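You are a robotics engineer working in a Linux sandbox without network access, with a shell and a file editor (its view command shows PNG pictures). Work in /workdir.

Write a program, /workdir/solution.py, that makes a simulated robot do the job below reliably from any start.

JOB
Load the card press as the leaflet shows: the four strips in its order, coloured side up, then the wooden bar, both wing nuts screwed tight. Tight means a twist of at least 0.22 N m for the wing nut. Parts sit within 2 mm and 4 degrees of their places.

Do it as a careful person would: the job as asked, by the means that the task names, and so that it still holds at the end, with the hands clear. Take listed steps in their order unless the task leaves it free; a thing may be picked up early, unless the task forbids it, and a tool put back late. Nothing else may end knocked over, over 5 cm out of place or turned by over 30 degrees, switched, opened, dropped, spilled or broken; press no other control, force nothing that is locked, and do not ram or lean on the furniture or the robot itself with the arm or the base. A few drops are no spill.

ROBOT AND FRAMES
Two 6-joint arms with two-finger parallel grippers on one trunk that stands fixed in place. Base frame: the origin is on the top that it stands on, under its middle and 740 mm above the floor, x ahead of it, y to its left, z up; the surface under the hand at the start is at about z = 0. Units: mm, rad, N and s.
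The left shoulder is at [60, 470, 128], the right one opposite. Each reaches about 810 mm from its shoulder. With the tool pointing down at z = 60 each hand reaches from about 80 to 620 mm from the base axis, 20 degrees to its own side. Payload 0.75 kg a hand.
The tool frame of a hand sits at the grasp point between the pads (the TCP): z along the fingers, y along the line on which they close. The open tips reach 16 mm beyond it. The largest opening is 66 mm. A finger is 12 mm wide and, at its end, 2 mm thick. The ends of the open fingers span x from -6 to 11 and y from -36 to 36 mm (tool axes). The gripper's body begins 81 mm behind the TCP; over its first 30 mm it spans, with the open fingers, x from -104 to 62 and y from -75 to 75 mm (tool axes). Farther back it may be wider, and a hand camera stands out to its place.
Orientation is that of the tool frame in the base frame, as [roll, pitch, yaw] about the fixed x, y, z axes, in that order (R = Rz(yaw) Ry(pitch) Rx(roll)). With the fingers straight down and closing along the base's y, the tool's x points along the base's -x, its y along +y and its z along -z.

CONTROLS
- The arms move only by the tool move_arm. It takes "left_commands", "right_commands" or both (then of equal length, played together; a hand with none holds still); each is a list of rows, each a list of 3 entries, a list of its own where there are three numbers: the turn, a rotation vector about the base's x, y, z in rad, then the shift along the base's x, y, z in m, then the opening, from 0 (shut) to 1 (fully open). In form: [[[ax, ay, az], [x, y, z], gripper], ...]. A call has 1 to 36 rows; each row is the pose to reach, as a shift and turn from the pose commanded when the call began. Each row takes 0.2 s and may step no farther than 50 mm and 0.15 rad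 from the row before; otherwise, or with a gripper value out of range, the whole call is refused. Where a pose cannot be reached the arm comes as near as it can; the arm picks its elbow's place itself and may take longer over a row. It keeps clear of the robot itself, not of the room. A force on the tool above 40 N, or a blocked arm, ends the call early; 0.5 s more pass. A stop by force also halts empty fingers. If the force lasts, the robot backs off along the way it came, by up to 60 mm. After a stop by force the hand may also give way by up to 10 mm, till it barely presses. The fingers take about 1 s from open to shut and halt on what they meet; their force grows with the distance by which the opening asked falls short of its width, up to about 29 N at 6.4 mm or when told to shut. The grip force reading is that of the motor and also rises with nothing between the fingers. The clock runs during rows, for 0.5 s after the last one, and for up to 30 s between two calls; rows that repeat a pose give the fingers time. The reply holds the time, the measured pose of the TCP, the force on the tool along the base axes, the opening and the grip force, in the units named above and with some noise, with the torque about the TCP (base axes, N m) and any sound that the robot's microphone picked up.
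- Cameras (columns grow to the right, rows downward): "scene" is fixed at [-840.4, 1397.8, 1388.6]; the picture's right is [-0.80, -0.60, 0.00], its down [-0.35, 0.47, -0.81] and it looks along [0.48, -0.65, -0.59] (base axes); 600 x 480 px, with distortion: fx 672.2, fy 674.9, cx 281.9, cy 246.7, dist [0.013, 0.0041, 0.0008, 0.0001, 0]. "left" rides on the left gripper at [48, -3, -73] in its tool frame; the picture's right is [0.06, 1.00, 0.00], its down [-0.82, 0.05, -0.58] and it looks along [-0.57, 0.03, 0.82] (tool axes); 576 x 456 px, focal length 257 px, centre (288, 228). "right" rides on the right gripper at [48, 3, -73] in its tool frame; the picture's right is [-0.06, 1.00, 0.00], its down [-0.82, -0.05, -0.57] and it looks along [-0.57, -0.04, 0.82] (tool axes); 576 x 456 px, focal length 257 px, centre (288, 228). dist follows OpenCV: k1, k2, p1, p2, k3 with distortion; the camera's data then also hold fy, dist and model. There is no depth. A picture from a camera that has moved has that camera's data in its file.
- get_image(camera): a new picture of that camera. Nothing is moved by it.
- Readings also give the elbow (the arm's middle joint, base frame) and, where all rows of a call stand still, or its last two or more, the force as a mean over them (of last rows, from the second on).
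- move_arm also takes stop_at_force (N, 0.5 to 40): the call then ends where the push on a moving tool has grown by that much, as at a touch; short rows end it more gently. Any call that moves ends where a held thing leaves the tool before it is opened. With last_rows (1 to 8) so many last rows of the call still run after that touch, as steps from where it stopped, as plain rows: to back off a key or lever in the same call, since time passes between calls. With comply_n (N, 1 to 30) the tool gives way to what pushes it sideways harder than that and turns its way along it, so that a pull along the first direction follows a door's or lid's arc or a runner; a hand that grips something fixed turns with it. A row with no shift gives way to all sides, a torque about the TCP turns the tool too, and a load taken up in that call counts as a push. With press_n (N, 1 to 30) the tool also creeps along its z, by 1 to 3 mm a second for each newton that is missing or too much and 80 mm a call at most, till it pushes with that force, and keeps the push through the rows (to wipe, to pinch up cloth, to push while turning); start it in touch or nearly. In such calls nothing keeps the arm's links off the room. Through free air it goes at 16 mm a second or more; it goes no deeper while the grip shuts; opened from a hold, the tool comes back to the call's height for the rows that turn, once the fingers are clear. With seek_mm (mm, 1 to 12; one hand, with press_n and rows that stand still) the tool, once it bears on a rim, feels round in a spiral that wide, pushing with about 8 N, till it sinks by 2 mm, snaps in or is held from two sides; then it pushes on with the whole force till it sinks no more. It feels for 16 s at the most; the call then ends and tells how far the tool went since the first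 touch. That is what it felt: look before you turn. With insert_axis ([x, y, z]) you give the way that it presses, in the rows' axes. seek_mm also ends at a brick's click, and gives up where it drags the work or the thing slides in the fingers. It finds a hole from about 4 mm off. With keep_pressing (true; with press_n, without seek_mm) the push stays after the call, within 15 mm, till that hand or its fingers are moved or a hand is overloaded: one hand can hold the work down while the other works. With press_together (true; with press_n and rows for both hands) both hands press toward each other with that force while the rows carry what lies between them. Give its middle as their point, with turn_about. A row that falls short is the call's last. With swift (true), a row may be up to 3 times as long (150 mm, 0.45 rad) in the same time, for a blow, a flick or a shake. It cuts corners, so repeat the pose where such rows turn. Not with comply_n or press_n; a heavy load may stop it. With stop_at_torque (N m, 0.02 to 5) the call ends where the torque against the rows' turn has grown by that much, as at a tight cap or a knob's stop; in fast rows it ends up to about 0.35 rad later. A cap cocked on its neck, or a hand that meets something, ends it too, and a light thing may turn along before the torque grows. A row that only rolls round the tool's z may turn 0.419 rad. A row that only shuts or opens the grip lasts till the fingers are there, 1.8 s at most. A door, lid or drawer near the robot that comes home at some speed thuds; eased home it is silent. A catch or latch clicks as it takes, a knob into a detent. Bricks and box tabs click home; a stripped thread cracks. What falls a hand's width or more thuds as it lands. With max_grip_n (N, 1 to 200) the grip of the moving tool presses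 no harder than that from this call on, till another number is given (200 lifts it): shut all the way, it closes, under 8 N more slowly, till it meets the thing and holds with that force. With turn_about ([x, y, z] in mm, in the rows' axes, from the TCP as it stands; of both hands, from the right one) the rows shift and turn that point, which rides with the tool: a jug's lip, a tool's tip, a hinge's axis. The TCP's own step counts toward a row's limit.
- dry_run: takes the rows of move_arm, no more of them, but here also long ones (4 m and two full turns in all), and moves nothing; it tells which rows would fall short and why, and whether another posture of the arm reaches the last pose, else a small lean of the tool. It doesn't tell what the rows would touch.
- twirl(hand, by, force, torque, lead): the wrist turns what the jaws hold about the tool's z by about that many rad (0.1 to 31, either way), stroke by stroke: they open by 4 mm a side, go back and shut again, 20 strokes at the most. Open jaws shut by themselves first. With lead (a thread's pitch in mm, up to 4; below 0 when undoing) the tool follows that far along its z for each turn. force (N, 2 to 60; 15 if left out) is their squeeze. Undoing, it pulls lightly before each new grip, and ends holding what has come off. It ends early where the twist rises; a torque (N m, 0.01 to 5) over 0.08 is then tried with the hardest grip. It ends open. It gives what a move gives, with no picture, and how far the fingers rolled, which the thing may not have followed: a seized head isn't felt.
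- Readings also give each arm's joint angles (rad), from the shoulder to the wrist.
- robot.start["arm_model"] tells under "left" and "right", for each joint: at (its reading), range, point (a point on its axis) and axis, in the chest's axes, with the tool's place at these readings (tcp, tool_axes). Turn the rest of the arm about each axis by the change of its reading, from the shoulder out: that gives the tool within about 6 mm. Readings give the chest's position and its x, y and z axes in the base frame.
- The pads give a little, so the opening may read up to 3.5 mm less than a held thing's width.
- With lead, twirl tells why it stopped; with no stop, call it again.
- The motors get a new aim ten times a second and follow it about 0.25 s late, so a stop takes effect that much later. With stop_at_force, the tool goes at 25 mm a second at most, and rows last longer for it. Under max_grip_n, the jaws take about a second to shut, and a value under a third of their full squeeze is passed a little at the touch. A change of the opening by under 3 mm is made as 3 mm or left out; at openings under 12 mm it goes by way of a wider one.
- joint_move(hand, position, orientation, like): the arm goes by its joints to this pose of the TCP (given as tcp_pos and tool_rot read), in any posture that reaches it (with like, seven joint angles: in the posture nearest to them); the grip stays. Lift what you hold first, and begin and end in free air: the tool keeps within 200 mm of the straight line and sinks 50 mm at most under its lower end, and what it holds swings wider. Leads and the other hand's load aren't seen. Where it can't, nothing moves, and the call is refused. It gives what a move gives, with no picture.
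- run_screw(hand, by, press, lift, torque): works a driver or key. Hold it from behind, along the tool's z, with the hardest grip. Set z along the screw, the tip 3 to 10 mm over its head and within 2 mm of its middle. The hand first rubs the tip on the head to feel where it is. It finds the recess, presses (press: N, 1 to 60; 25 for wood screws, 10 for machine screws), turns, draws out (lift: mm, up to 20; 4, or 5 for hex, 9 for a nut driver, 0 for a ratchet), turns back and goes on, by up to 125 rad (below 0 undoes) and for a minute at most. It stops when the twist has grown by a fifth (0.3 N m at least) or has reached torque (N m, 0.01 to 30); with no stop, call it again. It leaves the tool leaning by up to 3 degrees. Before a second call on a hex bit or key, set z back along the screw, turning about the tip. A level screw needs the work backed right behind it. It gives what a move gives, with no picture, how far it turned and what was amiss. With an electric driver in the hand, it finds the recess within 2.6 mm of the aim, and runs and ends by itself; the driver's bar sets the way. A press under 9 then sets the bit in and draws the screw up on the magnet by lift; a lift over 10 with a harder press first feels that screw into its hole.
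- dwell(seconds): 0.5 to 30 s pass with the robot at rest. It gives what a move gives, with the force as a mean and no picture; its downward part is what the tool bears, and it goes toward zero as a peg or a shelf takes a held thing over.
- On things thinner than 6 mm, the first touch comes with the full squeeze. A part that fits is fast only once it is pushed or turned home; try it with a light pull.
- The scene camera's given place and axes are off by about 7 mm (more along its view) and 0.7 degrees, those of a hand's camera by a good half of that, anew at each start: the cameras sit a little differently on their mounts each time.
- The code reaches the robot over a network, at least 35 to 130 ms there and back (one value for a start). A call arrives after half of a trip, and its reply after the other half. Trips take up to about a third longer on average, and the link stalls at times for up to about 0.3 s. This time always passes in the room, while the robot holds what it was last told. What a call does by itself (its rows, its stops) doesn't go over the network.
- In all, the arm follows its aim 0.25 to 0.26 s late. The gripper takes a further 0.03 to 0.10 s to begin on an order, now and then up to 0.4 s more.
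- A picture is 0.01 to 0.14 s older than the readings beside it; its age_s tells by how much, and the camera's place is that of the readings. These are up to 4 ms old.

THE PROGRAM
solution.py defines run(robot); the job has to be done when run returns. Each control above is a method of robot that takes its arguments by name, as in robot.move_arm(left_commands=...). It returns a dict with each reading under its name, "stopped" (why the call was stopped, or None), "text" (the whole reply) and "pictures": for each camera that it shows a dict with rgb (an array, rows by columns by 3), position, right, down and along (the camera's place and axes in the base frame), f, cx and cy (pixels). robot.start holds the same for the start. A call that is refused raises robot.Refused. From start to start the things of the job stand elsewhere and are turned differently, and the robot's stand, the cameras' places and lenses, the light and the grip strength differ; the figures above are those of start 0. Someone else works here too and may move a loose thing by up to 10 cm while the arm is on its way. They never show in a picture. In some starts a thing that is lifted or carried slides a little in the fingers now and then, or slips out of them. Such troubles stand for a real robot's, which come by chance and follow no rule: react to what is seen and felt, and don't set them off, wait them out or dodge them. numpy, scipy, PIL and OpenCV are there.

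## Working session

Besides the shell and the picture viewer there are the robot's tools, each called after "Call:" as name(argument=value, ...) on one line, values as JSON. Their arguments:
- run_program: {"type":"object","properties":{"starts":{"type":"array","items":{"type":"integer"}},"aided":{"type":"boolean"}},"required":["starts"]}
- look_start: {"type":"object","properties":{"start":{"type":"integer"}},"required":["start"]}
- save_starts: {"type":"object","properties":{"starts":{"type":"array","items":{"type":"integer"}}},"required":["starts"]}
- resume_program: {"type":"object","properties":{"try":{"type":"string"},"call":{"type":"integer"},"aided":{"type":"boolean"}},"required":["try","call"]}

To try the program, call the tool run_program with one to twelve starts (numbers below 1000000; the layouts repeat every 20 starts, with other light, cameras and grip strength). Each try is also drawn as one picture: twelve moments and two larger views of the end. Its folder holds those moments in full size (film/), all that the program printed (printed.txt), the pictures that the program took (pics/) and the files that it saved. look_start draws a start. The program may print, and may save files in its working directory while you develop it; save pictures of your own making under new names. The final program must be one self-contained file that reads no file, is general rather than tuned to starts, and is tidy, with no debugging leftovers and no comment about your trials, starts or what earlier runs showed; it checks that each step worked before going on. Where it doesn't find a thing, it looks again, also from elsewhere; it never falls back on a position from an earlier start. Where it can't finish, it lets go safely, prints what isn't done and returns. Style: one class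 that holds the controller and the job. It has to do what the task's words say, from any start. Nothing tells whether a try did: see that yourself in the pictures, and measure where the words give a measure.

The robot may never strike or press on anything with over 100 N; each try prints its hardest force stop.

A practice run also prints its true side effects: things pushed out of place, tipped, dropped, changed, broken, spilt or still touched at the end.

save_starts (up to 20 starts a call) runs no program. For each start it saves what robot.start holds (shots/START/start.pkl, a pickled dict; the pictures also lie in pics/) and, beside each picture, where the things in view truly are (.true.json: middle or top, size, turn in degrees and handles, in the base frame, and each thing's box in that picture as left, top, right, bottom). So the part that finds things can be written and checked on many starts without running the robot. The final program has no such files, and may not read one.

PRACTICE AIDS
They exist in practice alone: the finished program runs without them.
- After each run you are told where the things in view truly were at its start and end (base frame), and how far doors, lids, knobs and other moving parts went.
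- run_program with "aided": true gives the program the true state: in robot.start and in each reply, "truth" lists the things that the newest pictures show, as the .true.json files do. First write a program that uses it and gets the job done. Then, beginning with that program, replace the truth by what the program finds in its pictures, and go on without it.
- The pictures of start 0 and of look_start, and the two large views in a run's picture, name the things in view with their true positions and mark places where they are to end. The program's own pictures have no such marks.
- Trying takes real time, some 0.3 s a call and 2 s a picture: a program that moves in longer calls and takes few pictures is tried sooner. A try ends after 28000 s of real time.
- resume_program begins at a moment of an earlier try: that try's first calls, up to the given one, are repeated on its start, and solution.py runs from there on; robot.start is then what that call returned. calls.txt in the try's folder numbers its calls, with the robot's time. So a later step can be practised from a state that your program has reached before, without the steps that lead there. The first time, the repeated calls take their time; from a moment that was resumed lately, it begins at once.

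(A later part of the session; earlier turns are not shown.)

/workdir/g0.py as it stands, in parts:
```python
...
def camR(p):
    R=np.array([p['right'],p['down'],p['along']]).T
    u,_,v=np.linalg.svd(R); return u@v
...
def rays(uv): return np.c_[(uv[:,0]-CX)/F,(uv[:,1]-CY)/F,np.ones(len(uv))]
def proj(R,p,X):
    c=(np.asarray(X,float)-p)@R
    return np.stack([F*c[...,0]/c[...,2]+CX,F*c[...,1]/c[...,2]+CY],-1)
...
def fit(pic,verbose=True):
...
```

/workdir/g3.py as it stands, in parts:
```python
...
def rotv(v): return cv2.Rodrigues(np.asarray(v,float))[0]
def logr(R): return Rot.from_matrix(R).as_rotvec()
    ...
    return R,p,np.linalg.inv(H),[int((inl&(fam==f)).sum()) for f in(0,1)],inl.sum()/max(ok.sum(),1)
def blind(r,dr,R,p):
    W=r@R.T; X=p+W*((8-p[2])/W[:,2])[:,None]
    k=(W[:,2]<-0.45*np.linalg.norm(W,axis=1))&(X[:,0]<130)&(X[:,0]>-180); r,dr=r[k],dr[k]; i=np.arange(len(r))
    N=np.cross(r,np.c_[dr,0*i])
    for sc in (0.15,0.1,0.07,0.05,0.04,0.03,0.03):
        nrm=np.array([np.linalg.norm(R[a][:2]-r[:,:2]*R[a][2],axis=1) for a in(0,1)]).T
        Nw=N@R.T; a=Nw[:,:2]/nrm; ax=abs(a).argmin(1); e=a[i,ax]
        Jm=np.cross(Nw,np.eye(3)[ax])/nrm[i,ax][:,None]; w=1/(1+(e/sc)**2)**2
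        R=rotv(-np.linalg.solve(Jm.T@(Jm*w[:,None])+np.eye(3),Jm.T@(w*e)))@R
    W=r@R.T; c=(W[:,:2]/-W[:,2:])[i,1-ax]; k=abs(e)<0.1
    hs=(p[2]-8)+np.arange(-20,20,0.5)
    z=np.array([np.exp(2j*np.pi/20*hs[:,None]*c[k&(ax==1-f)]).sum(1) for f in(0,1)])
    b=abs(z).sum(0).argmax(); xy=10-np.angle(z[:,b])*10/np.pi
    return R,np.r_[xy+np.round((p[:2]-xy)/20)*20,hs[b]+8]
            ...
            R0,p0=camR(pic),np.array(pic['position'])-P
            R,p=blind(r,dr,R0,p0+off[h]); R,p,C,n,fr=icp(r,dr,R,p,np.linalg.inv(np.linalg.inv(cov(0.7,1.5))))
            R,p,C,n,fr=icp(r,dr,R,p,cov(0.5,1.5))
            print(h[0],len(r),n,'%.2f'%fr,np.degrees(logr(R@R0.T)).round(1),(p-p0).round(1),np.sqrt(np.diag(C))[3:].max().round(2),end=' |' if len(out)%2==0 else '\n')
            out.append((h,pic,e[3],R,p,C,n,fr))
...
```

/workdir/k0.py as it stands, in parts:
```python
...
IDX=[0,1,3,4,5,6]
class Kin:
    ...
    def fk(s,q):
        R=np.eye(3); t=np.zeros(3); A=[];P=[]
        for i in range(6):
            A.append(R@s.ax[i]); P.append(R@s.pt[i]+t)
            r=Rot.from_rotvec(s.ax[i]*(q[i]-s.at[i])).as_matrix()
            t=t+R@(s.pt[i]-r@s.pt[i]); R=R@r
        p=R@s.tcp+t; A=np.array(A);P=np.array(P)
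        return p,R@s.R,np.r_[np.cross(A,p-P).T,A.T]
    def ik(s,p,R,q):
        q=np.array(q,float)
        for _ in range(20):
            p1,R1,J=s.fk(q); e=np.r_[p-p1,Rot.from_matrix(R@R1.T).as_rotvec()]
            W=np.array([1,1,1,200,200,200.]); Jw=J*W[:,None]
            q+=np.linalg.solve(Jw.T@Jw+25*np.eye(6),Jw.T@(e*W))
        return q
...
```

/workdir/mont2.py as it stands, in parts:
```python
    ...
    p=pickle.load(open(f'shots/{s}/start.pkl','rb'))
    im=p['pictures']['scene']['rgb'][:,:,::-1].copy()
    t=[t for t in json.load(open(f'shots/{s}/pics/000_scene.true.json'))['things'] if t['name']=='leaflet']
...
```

View /workdir/v/a.png

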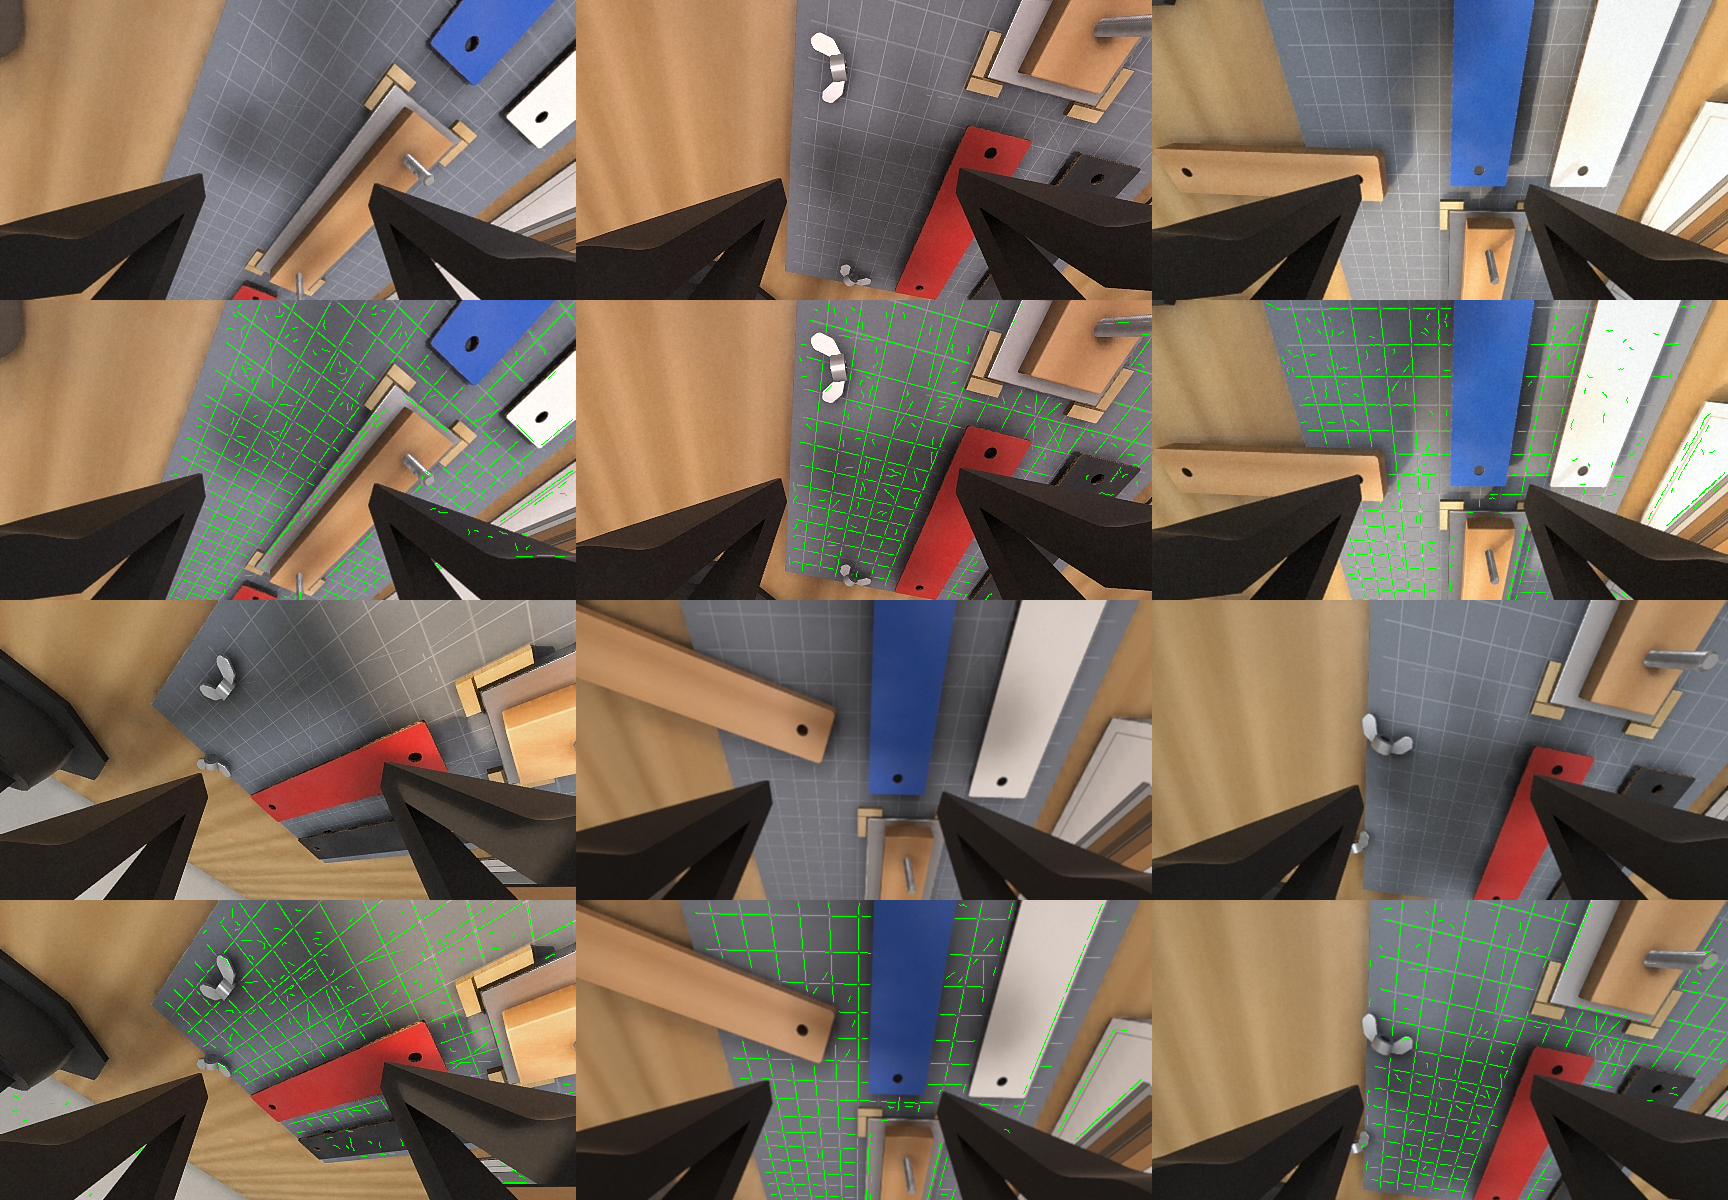

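```bash
cd /workdir; python3 - <<'E'
s=open('g3.py').read()
a=s.index('def blind'); b=s.index('def cov')
s=s[:a]+'''def blind(uv,r,dr,R,p):
    W=r@R.T; X=p+W*((8-p[2])/W[:,2])[:,None]
    k=(W[:,2]<-0.4*np.linalg.norm(W,axis=1))&(X[:,0]<130)&(X[:,0]>-180); r,dr,uv=r[k],dr[k],uv[k]
    im=np.zeros((456,576),np.uint8); im[uv[:,1].round().astype(int),uv[:,0].round().astype(int)]=255
    seg=cv2.HoughLinesP(im,1,np.pi/360,22,minLineLength=35,maxLineGap=8)
    if seg is None: return R,p
    seg=seg[:,0].astype(float); A,B=rays(seg[:,:2]),rays(seg[:,2:]); N=np.cross(A,B); L=np.linalg.norm(seg[:,:2]-seg[:,2:],axis=1); N/=np.linalg.norm(N,axis=1)[:,None]
    for sc in (0.1,0.1,0.06,0.04,0.03,0.02,0.015,0.015):
        Nw=N@R.T; ax=abs(Nw[:,:2]).argmin(1); e=Nw[np.arange(len(ax)),ax]
        Jm=np.cross(Nw,np.eye(3)[ax]); w=(L/50)**2/(1+(e/sc)**2)**2
        R=rotv(-np.linalg.solve(Jm.T@(Jm*w[:,None])+0.05*np.eye(3),Jm.T@(w*e)))@R
    W=r@R.T; tw=np.c_[dr,0*dr[:,0]]@R.T; tw=tw-W*(tw[:,2]/W[:,2])[:,None]; fam=(abs(tw[:,0])>abs(tw[:,1])).astype(int)
    c=(W[:,:2]/-W[:,2:])[np.arange(len(fam)),fam]
    hs=(p[2]-8)+np.arange(-20,20,0.5)
    z=np.array([np.exp(2j*np.pi/20*hs[:,None]*c[fam==f]).sum(1) for f in(0,1)])
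    b=abs(z).sum(0).argmax(); xy=10-np.angle(z[:,b])*10/np.pi
    return R,np.r_[xy+np.round((p[:2]-xy)/20)*20,hs[b]+8]
'''+s[b:]
s=s.replace("blind(r,dr,R0,p0+off[h])","blind(uv,r,dr,R0,p0+off[h])").replace("            print(h[0],len(r)","            p[:2]+=np.round((p0+off[h]-p)[:2]/20)*20\n            if fr>0.7: off[h]=0.7*off[h]+0.3*(p-p0)\n            if fr<0.8: print(h[0],len(r)")
open('g3.py','w').write(s)
E
python3 g3.py runs/005_start12 runs/005_start17 runs/005_start3
cat > k2.py <<'E'
from g3 import *
from k0 import Kin,IDX
def model(K,q,th,M):
    # returns camera R,p in base
    p,R,Jm=K.fk(q)
    g=grav(K,q)
    p,R,_=K.fk(q+th[6:12]+th[12:18]*g)
    Rc=R@rotv(th[18:21])@M[0]; pc=p+R@(M[1]+th[21:24])
    Rb=rotv(th[:3]); return Rb@Rc,Rb@(pc-K.pt[0])+K.pt[0]+th[3:6]
def grav(K,q):
    R=np.eye(3); t=np.zeros(3); A=[];P=[]
    for i in range(6):
        A.append(R@K.ax[i]); P.append(R@K.pt[i]+t)
        r=rotv(K.ax[i]*(q[i]-K.at[i])); t=t+R@(K.pt[i]-r@K.pt[i]); R=R@r
    tcp=R@K.tcp+t; T=R@K.R
    pts=[(1,(P[1]+P[2])/2,0.8),(2,P[3],0.8),(4,P[4],0.3),(5,tcp+T@[-12,0,-115],0.8)]
    return np.array([sum(m*A[i]@np.cross(x-P[i],[0,0,-9.81e-3]) for j,x,m in pts if j>=i) for i in range(6)])
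if __name__=='__main__':
  for run in sys.argv[1:]:
    st,P,out=pickle.load(open(run+'/fit.pkl','rb'))
    for h in('left','right'):
        K=Kin(st['arm_model'][h],np.array([0,0,128.])); D=[]
        for hh,pic,rd,R,p,C,n,fr in out:
            if hh!=h or fr<0.75: continue
            Rt=Rot.from_euler('xyz',rd[h+'_tool_rot']).as_matrix(); pt=np.array(rd[h+'_tcp_pos'])
            if not D: M=(Rt.T@camR(pic),Rt.T@(pic['position']-pt)); 
            pt2=pic['position']-camR(pic)@M[0].T@M[1]; Rt2=camR(pic)@M[0].T
            D.append((K.ik(pt2,Rt2,np.array(rd[h+'_joint angles'])[IDX]),R,p+P,np.linalg.norm(pt2-pt)))
        sig=np.r_[[0.003]*3,[1]*3,[0.03]*6,[0.01]*6,[0.007]*3,[3]*3]
        def res(x,raw=False):
            e=[]
            for q,R,p,_ in D:
                Rm,pm=model(K,q,x*sig,M); w=logr(R@Rm.T); e.append(np.r_[w/0.003,(p-pm+np.cross(w,Rm@M[0].T@-M[1]))/0.7])
            return np.array(e) if raw else np.r_[np.ravel(e),x]
        s=opt.least_squares(res,np.zeros(24),loss='soft_l1'); th=s.x*sig; e=res(s.x,True)
        print(run,h,len(D),'M',M[1].round(1),'moved',max(d[3] for d in D).round(2)); print('  base',np.degrees(th[:3]).round(2),th[3:6].round(1),'off',np.degrees(th[6:12]).round(2),'flex',(th[12:18]*1000).round(1),'mount',np.degrees(th[18:21]).round(2),th[21:].round(1))
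        print('  rms deg',np.degrees(e[:,:3].std(0)*0.003).round(2),'tcp mm',(e[:,3:].std(0)*.7).round(2),'max',(abs(e[:,3:]).max(0)*.7).round(2))
        if h=='left' and run==sys.argv[1]:
          for (q,R,p,_),ee in zip(D,e):
            Jm=K.fk(q)[2]; dq=np.linalg.solve(Jm,np.r_[ee[3:]*.7,ee[:3]*.003]); print('   ',q.round(2),(dq*1000).round(0),grav(K,q).round(2))
E
python3 k2.py runs/005_start12 runs/005_start17 runs/005_start3
```

```text
10.52914810180664
10.777460098266602
10.170336723327637
runs/005_start12 left 33 M [ 47.3  -2.4 -72.6] moved 1.4
  base [-0.05 -0.01 -0.  ] [-6.3 -0.3  0.2] off [ 0.28 -0.22 -0.04 -0.58 -2.22  0.23] flex [-0.   0.1  1.1 -0.  -1.  -0.2] mount [-0.21 -0.27 -0.01] [ 2.1 -0.5 -2.2]
  rms deg [0.03 0.04 0.02] tcp mm [0.2  0.15 0.16] max [0.52 0.34 0.36]
    [0.98 0.26 1.33 0.   1.58 0.97] [-0. -1.  1. -0. -1. -0.] [ 0.    7.9   4.83  0.08  0.03 -0.  ]
    [1.09 0.25 1.46 0.   1.45 0.78] [-0.  0. -0.  0. -0. -0.] [ 0.    7.79  4.8   0.07  0.05 -0.  ]
    [1.07 0.36 1.29 0.   1.52 0.37] [-0. -0.  1.  0. -0. -0.] [ 0.    8.51  4.86  0.03  0.07 -0.  ]
    [1.15 0.36 1.3  0.   1.51 0.08] [-0. -1.  1. -0. -2.  0.] [0.   8.5  4.87 0.01 0.08 0.  ]
    [ 0.75  0.36  1.45  0.42  1.56 -0.46] [-0. -1.  1. -0. -0. -0.] [ 0.    8.24  4.63 -0.3  -0.07  0.04]
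    [ 0.86  0.05  1.75  0.    1.37 -0.74] [ 0.  1. -1. -0.  1.  0.] [ 0.    6.41  4.73 -0.06  0.05  0.  ]
    [ 1.24  0.23  1.55 -0.29  1.73  2.43] [-0. -0. -1.  1.  1. -2.] [ 0.    7.25  4.4   0.24 -0.3  -0.  ]
    [0.91 0.05 1.81 0.01 1.3  0.9 ] [ 1.  1. -1. -1.  1.  1.] [ 0.    6.32  4.65  0.07  0.04 -0.  ]
    [0.93 0.82 0.64 0.32 1.95 1.79] [-1. -1.  2. -0. -1. -1.] [ 0.   10.45  4.58 -0.1  -0.18 -0.03]
    [1.05 0.51 1.17 0.42 1.35 1.93] [ 0.  1. -2. -1.  2.  1.] [ 0.    9.28  4.83 -0.19  0.03 -0.01]
    [0.65 0.13 1.66 0.37 1.57 1.07] [ 0. -0.  1.  1. -0. -0.] [ 0.    6.83  4.59 -0.16 -0.11 -0.  ]
    [ 1.15  0.67  0.79 -0.06  1.67 -0.49] [ 0. -1.  1. -0. -1.  0.] [ 0.   10.15  4.87 -0.    0.09 -0.01]
    [ 1.04 -0.1   1.98 -0.1   1.16  2.26] [-1. -0. -1.  2.  1. -3.] [0.   5.22 4.59 0.13 0.01 0.01]
    [ 1.14  0.56  0.98  0.    1.62 -0.4 ] [ 1.  0. -0. -1. -1.  1.] [ 0.    9.62  4.88 -0.04  0.07  0.  ]
    [0.88 0.22 1.52 0.   1.44 0.08] [-0. -0.  0.  0. -0. -1.] [0.   7.58 4.81 0.01 0.07 0.  ]
    [1.14 0.45 1.25 0.02 1.56 0.2 ] [ 0. -1.  0. -0. -0.  0.] [ 0.    8.94  4.78  0.    0.01 -0.  ]
    [ 1.08  0.28  1.45  0.    1.45 -0.17] [ 1.  1.  0. -0. -0.  2.] [ 0.    7.95  4.82 -0.02  0.07  0.  ]
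    [0.98 0.18 1.64 0.21 1.26 0.39] [ 0.  0.  1.  0. -1. -0.] [ 0.    7.33  4.79 -0.09  0.12  0.02]
    [ 1.03  0.12  1.63  0.    1.43 -0.76] [-0.  1. -1.  0.  1. -0.] [ 0.    6.92  4.77 -0.06  0.04  0.  ]
    [0.66 0.16 1.65 0.39 1.35 1.24] [-0. -1.  2.  1. -1. -1.] [ 0.    7.08  4.69 -0.15  0.01  0.01]
    [ 0.89  0.03  1.82  0.01  1.32 -1.02] [-1.  0. -0.  0.  1. -0.] [ 0.    6.18  4.66 -0.08  0.03  0.  ]
    [1.07 0.36 1.29 0.07 1.5  1.7 ] [ 0.  1. -2. -1.  1.  0.] [ 0.    8.41  4.77  0.05 -0.02 -0.  ]
    [ 1.06  0.07  1.78 -0.19  1.55 -0.66] [ 1. -0.  0. -0.  0.  1.] [ 0.    6.33  4.52  0.06 -0.1   0.  ]
    [1.05 0.16 1.57 0.12 1.29 2.41] [-0.  1. -0.  0. -0. -1.] [ 0.    7.17  4.75 -0.01  0.01 -0.  ]
    [ 1.15  0.75  0.81 -0.34  2.11 -0.45] [-0.  1. -2.  0.  1. -0.] [ 0.   10.13  4.55  0.17 -0.24 -0.01]
    [ 0.98 -0.    1.83 -0.    1.34  0.63] [ 0. -0. -0.  0.  0.  0.] [ 0.    6.02  4.71  0.05  0.06 -0.  ]
    [ 0.98  0.55  0.99  0.    1.63 -0.44] [-1.  0. -1.  1.  1. -1.] [ 0.    9.54  4.87 -0.04  0.07  0.  ]
    [ 1.11  0.39  1.23 -0.45  1.34  1.16] [-1.  2. -4.  1.  3. -3.] [ 0.    8.78  4.96  0.36  0.13 -0.  ]
    [ 1.24  0.38  1.25 -0.67  1.34  1.32] [ 2. -2.  5. -3. -2.  4.] [ 0.    8.73  4.95  0.47  0.1  -0.  ]
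    [1.05 0.39 1.46 0.25 1.46 1.  ] [ 0. -0.  1. -0. -0.  0.] [ 0.    8.36  4.56 -0.08 -0.07 -0.  ]
    [1.05 0.39 1.46 0.25 1.46 1.  ] [ 0. -0.  0. -0.  0.  0.] [ 0.    8.35  4.56 -0.08 -0.07 -0.  ]
    [1.05 0.39 1.46 0.25 1.46 1.  ] [ 1. -1.  2.  0. -1.  1.] [ 0.    8.35  4.56 -0.08 -0.07 -0.  ]
    [1.05 0.39 1.46 0.25 1.47 1.  ] [ 0. -1.  1. -0. -1.  1.] [ 0.    8.34  4.55 -0.08 -0.07 -0.  ]
runs/005_start12 right 35 M [ 47.3   2.8 -72.1] moved 1.0
  base [ 0.12  0.39 -0.  ] [ 8.  -0.8  0.1] off [-0.28 -0.44 -0.03  0.93  2.68  1.42] flex [-0.   0.1 -0.3  1.  -0.1  0.1] mount [0.09 0.57 0.09] [-2.2 -2.2 -0.4]
  rms deg [0.04 0.04 0.05] tcp mm [0.14 0.15 0.15] max [0.34 0.53 0.39]
runs/005_start17 left 33 M [ 48.4  -3.6 -72.8] moved 1.55
  base [-0.02 -0.07 -0.  ] [-2.2  0.2 -0.5] off [ 0.04  0.21 -0.73 -0.17  0.01 -1.94] flex [ 0.   0.2  0.6  0.1 -0.6 -0. ] mount [ 0.47 -0.17  0.08] [ 2.6 -0.9 -2.5]
  rms deg [0.03 0.05 0.02] tcp mm [0.14 0.14 0.13] max [0.53 0.32 0.32]
runs/005_start17 right 35 M [ 48.1   2.8 -72.3] moved 1.17
  base [-0.   -0.67 -0.01] [ 0.8 -1.9  0.7] off [-0.6   0.6   0.04  1.96  0.16 -0.04] flex [ 0.   0.1 -0.4 -1.9 -0.7  0.7] mount [ 0.06 -0.06  0.02] [-3.6 -1.9  0.7]
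  rms deg [0.03 0.05 0.03] tcp mm [0.16 0.12 0.13] max [0.52 0.23 0.28]
runs/005_start3 left 33 M [ 46.8  -3.  -72.9] moved 1.51
  base [ 0.   -0.06  0.  ] [0.5 0.5 0.3] off [-0.26  0.2  -0.58  0.63  0.85 -1.3 ] flex [ 0.   0.   1.   0.9 -0.5  0. ] mount [-0.34 -0.14  0.03] [4.1 2.3 0.3]
  rms deg [0.04 0.05 0.05] tcp mm [0.17 0.17 0.14] max [0.39 0.68 0.28]
runs/005_start3 right 35 M [ 47.5   2.5 -72.3] moved 0.89
  base [ 0.11 -0.01 -0.  ] [-5.5 -0.2 -0. ] off [-0.12 -0.08 -0.32  0.46 -1.13  3.18] flex [-0.   0.2  0.   1.6  0.6  0.3] mount [ 0.17 -0.09  0.11] [ 1.4 -1.7 -0.1]
  rms deg [0.05 0.04 0.07] tcp mm [0.18 0.16 0.14] max [0.47 0.42 0.33]
```

```bash
cd /workdir; cat > g5.py <<'E'
from g3 import *
st,P,out=pickle.load(open('runs/005_start12/fit.pkl','rb'))
def crop(im,x,y,w,h,S): 
    c=cv2.resize(im[y:y+h,x:x+w,::-1],None,fx=S,fy=S,interpolation=cv2.INTER_CUBIC); return (255*(c/255.)**0.7).astype(np.uint8)
ims=[]
for o in out[-6:]:
    h,pic,rd,R,p,C,n,fr=o
    u,v=proj(R,p+P,[196,-138,16]).astype(int); u=np.clip(u-70,0,436); v=np.clip(v-60,0,336)
    ims.append(crop(pic['rgb'],u,v,140,120,4))
ims2=[crop(out[k][1]['rgb'],148,150,280,160,2) for k in(29,30,31)]
cv2.imwrite('v/a.png',np.vstack([np.hstack(ims[:3]),np.hstack(ims[3:]),np.hstack(ims2)]))
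cv2.imwrite('v/b.png',np.hstack([crop(out[k][1]['rgb'],0,0,576,456,1.5) for k in(27,28)]))
E
python3 g5.py
```

```text
(no output)
```

View /workdir/v/a.png

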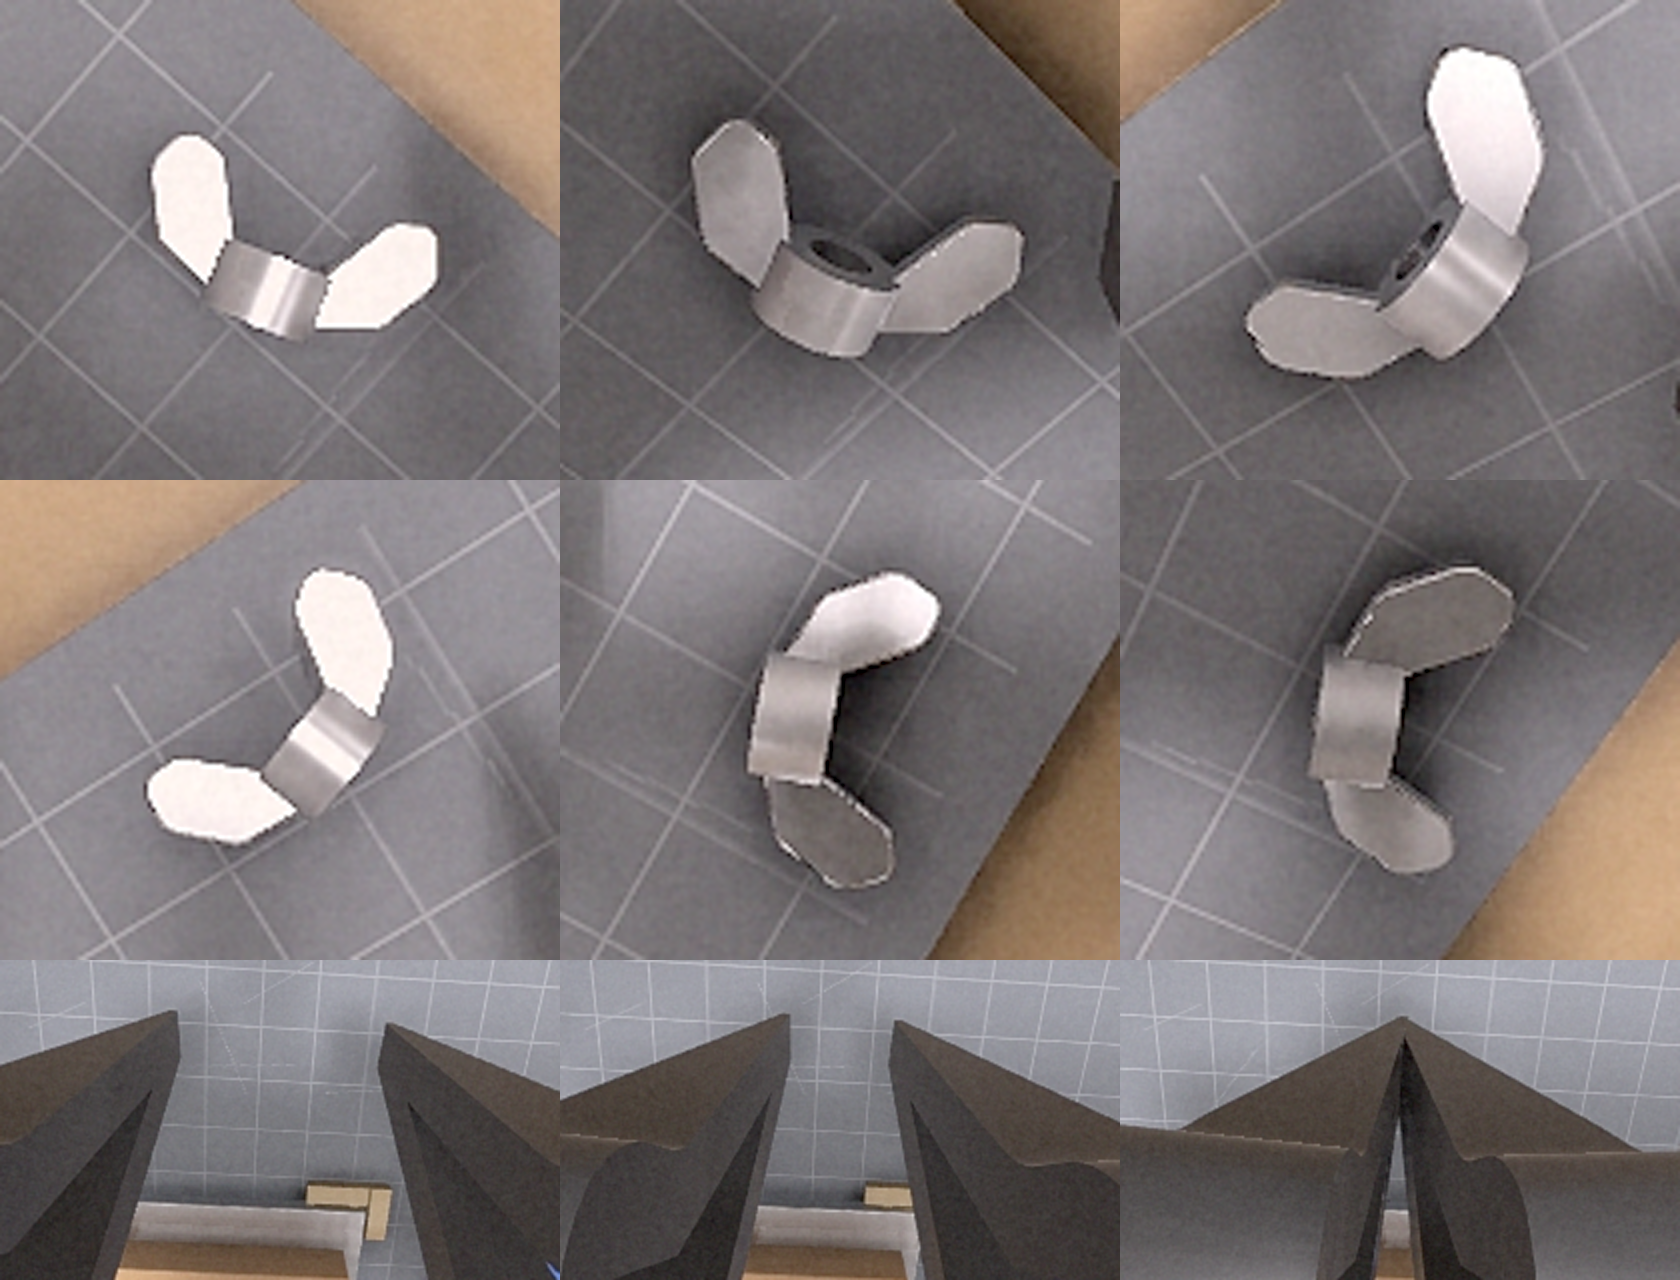

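View /workdir/v/b.png

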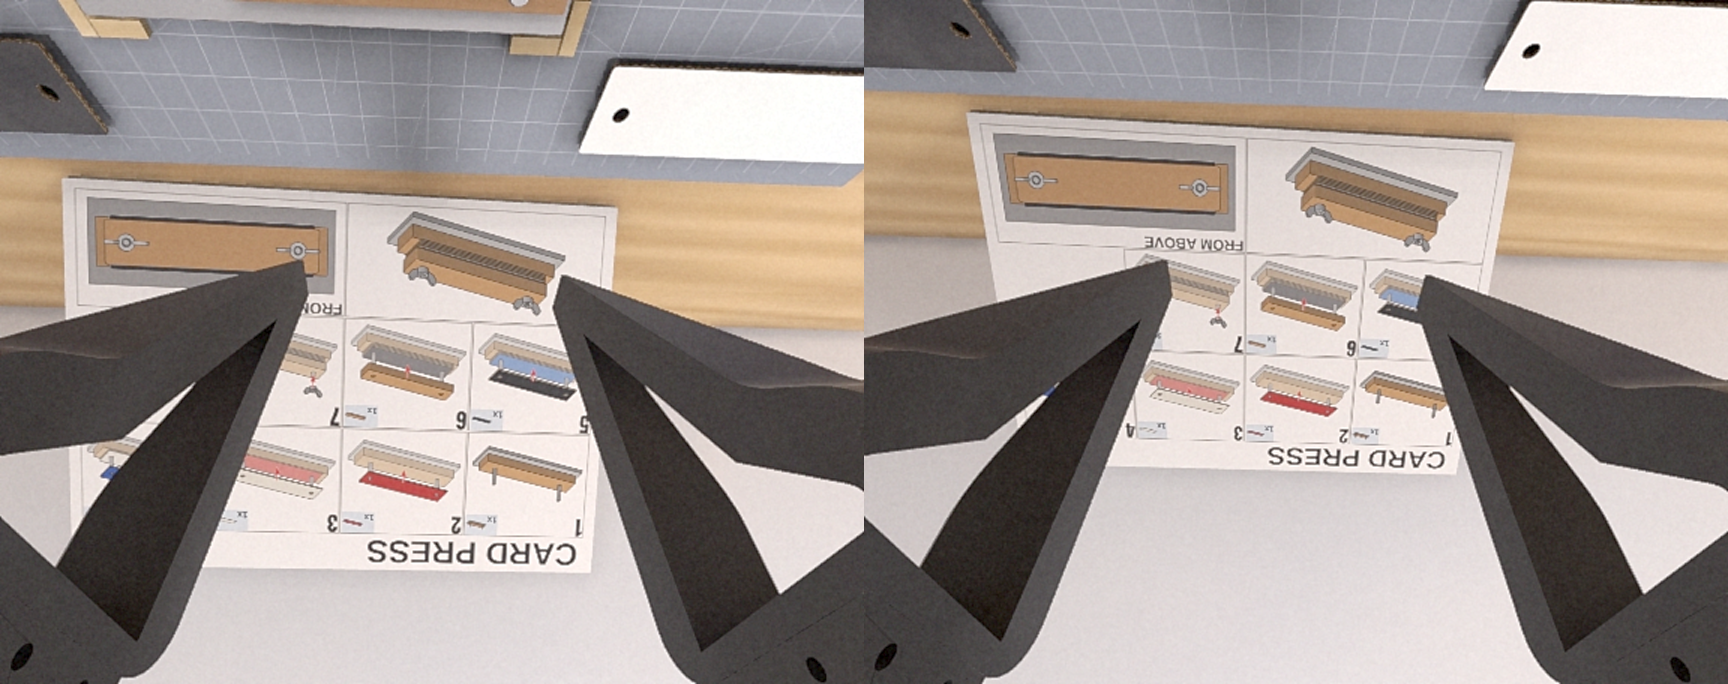

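```bash
cd /workdir; cat > g6.py <<'E'
from g3 import *
st,P,out=pickle.load(open('runs/005_start12/fit.pkl','rb'))
ims=[]
a=np.radians(-71); s=np.array([np.cos(a),np.sin(a),0]); ax=np.array([-np.sin(a),np.cos(a),0])*-1
for k,z in ((-6,17.5),(-5,17.5),(-3,17.5),(-2,17.5),(-6,16),(-1,16)):
    h,pic,rd,R,p,C,n,fr=out[k]
    A,S=np.meshgrid(np.arange(15,-15,-1/16),np.arange(-25,25,1/16),indexing='ij')
    W=np.array([196,-138,z])+A[...,None]*ax+S[...,None]*s
    uv=proj(R,p+P,W).astype(np.float32); im=cv2.remap(pic['rgb'],uv[...,0],uv[...,1],cv2.INTER_CUBIC)[:,:,::-1].copy()
    for i in range(0,800,80): cv2.line(im,(i,0),(i,480),(0,160,0),1); cv2.putText(im,str(i//16-25),(i,12),0,0.45,(0,255,0))
    for i in range(0,480,80): cv2.line(im,(0,i),(800,i),(0,160,0),1); cv2.putText(im,str(15-i//16),(0,i+12),0,0.45,(0,255,0))
    ims.append(im)
cv2.imwrite('v/a.png',np.vstack([np.hstack(ims[i:i+2]) for i in(0,2,4)]))
E
python3 g6.py
cat > g7.py <<'E'
from k2 import *
from scipy import ndimage as ndi
# finger edges -> tool frame
def edge(g,a,b,n=24,w=9):
    a,b=np.array(a,float),np.array(b,float); t=(b-a)/np.linalg.norm(b-a); nn=np.array([-t[1],t[0]])
    S=np.linspace(0,1,n)[:,None]*(b-a)+a; o=np.arange(-w,w+.01,.25)
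    Q=S[:,None]+o[None,:,None]*nn; v=ndi.map_coordinates(g,[Q[...,1],Q[...,0]],order=1)
    d=abs(v[:,4:]-v[:,:-4]); k=ndi.gaussian_filter1d(d,2,axis=1).argmax(1); E=S+o[2:-2][k][:,None]*nn
    vx,vy,x0,y0=cv2.fitLine(E.astype(np.float32),cv2.DIST_HUBER,0.5,.01,.01)[:,0]
    return np.cross([x0,y0,1],[x0+vx,y0+vy,1])
for run in sys.argv[1:]:
    st,P,out=pickle.load(open(run+'/fit.pkl','rb'))
    for h in('left','right'):
        K=Kin(st['arm_model'][h],np.array([0,0,128.])); D=[]; G=[]
        for hh,pic,rd,R,p,C,n,fr in out:
            if hh!=h: continue
            Rt=Rot.from_euler('xyz',rd[h+'_tool_rot']).as_matrix(); pt=np.array(rd[h+'_tcp_pos'])
            if not D: 
                pp=st['pictures'][h]; R_=Rot.from_euler('xyz',st[h+'_tool_rot']).as_matrix(); M=(R_.T@camR(pp),R_.T@(pp['position']-st[h+'_tcp_pos']))
            pt2=pic['position']-camR(pic)@M[0].T@M[1]; Rt2=camR(pic)@M[0].T
            D.append((K.ik(pt2,Rt2,np.array(rd[h+'_joint angles'])[IDX]),R,p+P))
            if rd[h+'_opening']>65: G.append(pic['rgb'].mean(2))
        sig=np.r_[[0.001]*3,[6,1,1],[0.03]*6,[0.001]*6,[0.007]*3,[3]*3]
        def res(x):
            e=[]
            for q,R,p in D:
                Rm,pm=model(K,q,x*sig,M); w=logr(R@Rm.T); e.append(np.r_[w/0.001,(p-pm+np.cross(w,Rm@M[0].T@-M[1]))/0.2])
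            return np.r_[np.ravel(e),x]
        s=opt.least_squares(res,np.zeros(24),loss='soft_l1'); th=s.x*sig
        sd=np.sqrt(np.diag(np.linalg.inv(s.jac.T@s.jac)))*sig
        Rm,pm=rotv(th[18:21])@M[0],M[1]+th[21:]
        g=np.median(G,0)
        print(run,h,'mount',pm.round(2),sd[21:].round(2),'rot',np.degrees(logr(Rm)).round(2),'base',np.degrees(th[:3]).round(2),th[3:6].round(1))
        L=[]
        for sg in(-1,1):
            pr=lambda X:proj(Rm,pm,np.array(X,float)*[1,sg,1])
            if run==sys.argv[1] and h=='left': print(pr([6,33,16]),pr([-6,33,16]))
        cv2.imwrite(f'v/med_{run[-2:]}_{h}.png',g); pickle.dump((g,Rm,pm),open(f'v/med_{run[-2:]}_{h}.pkl','wb'))
E
python3 g7.py runs/005_start12 runs/005_start17 runs/005_start3
```

```text
runs/005_start12 left mount [ 49.47  -2.92 -74.84] [0.06 0.34 0.22] rot [-28.51 -26.46  83.68] base [-0.06  0.03 -0.  ] [-6.9 -0.4  0.5]
[200.88752773 178.75282852] [204.86251213 205.88164302]
[371.38723821 187.68833152] [364.26947832 213.60149107]
runs/005_start12 right mount [ 45.21   0.7  -72.57] [0.05 0.33 0.19] rot [-26.38 -28.16  90.41] base [ 0.07  0.42 -0.  ] [ 8.3 -0.9  0.1]
runs/005_start17 left mount [ 50.76  -4.49 -75.07] [0.06 0.37 0.2 ] rot [-27.87 -26.86  83.58] base [-0.01 -0.03 -0.  ] [-2.5  0.2 -0.6]
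runs/005_start17 right mount [ 44.45   1.02 -71.3 ] [0.05 0.31 0.17] rot [-26.8  -28.58  90.21] base [ 0.03 -0.72 -0.  ] [ 1.  -2.2  1.5]
runs/005_start3 left mount [ 50.99  -0.24 -72.32] [0.06 0.36 0.18] rot [-28.26 -26.31  83.79] base [ 0.01 -0.09  0.  ] [0.8 0.7 0.5]
runs/005_start3 right mount [ 48.75   1.08 -72.29] [0.06 0.36 0.19] rot [-26.68 -28.75  90.31] base [ 0.15  0.   -0.  ] [-5.9 -0.3  0.3][ WARN:0@11.223] global loadsave.cpp:1063 imwrite_ Unsupported depth image for selected encoder is fallbacked to CV_8U.
```

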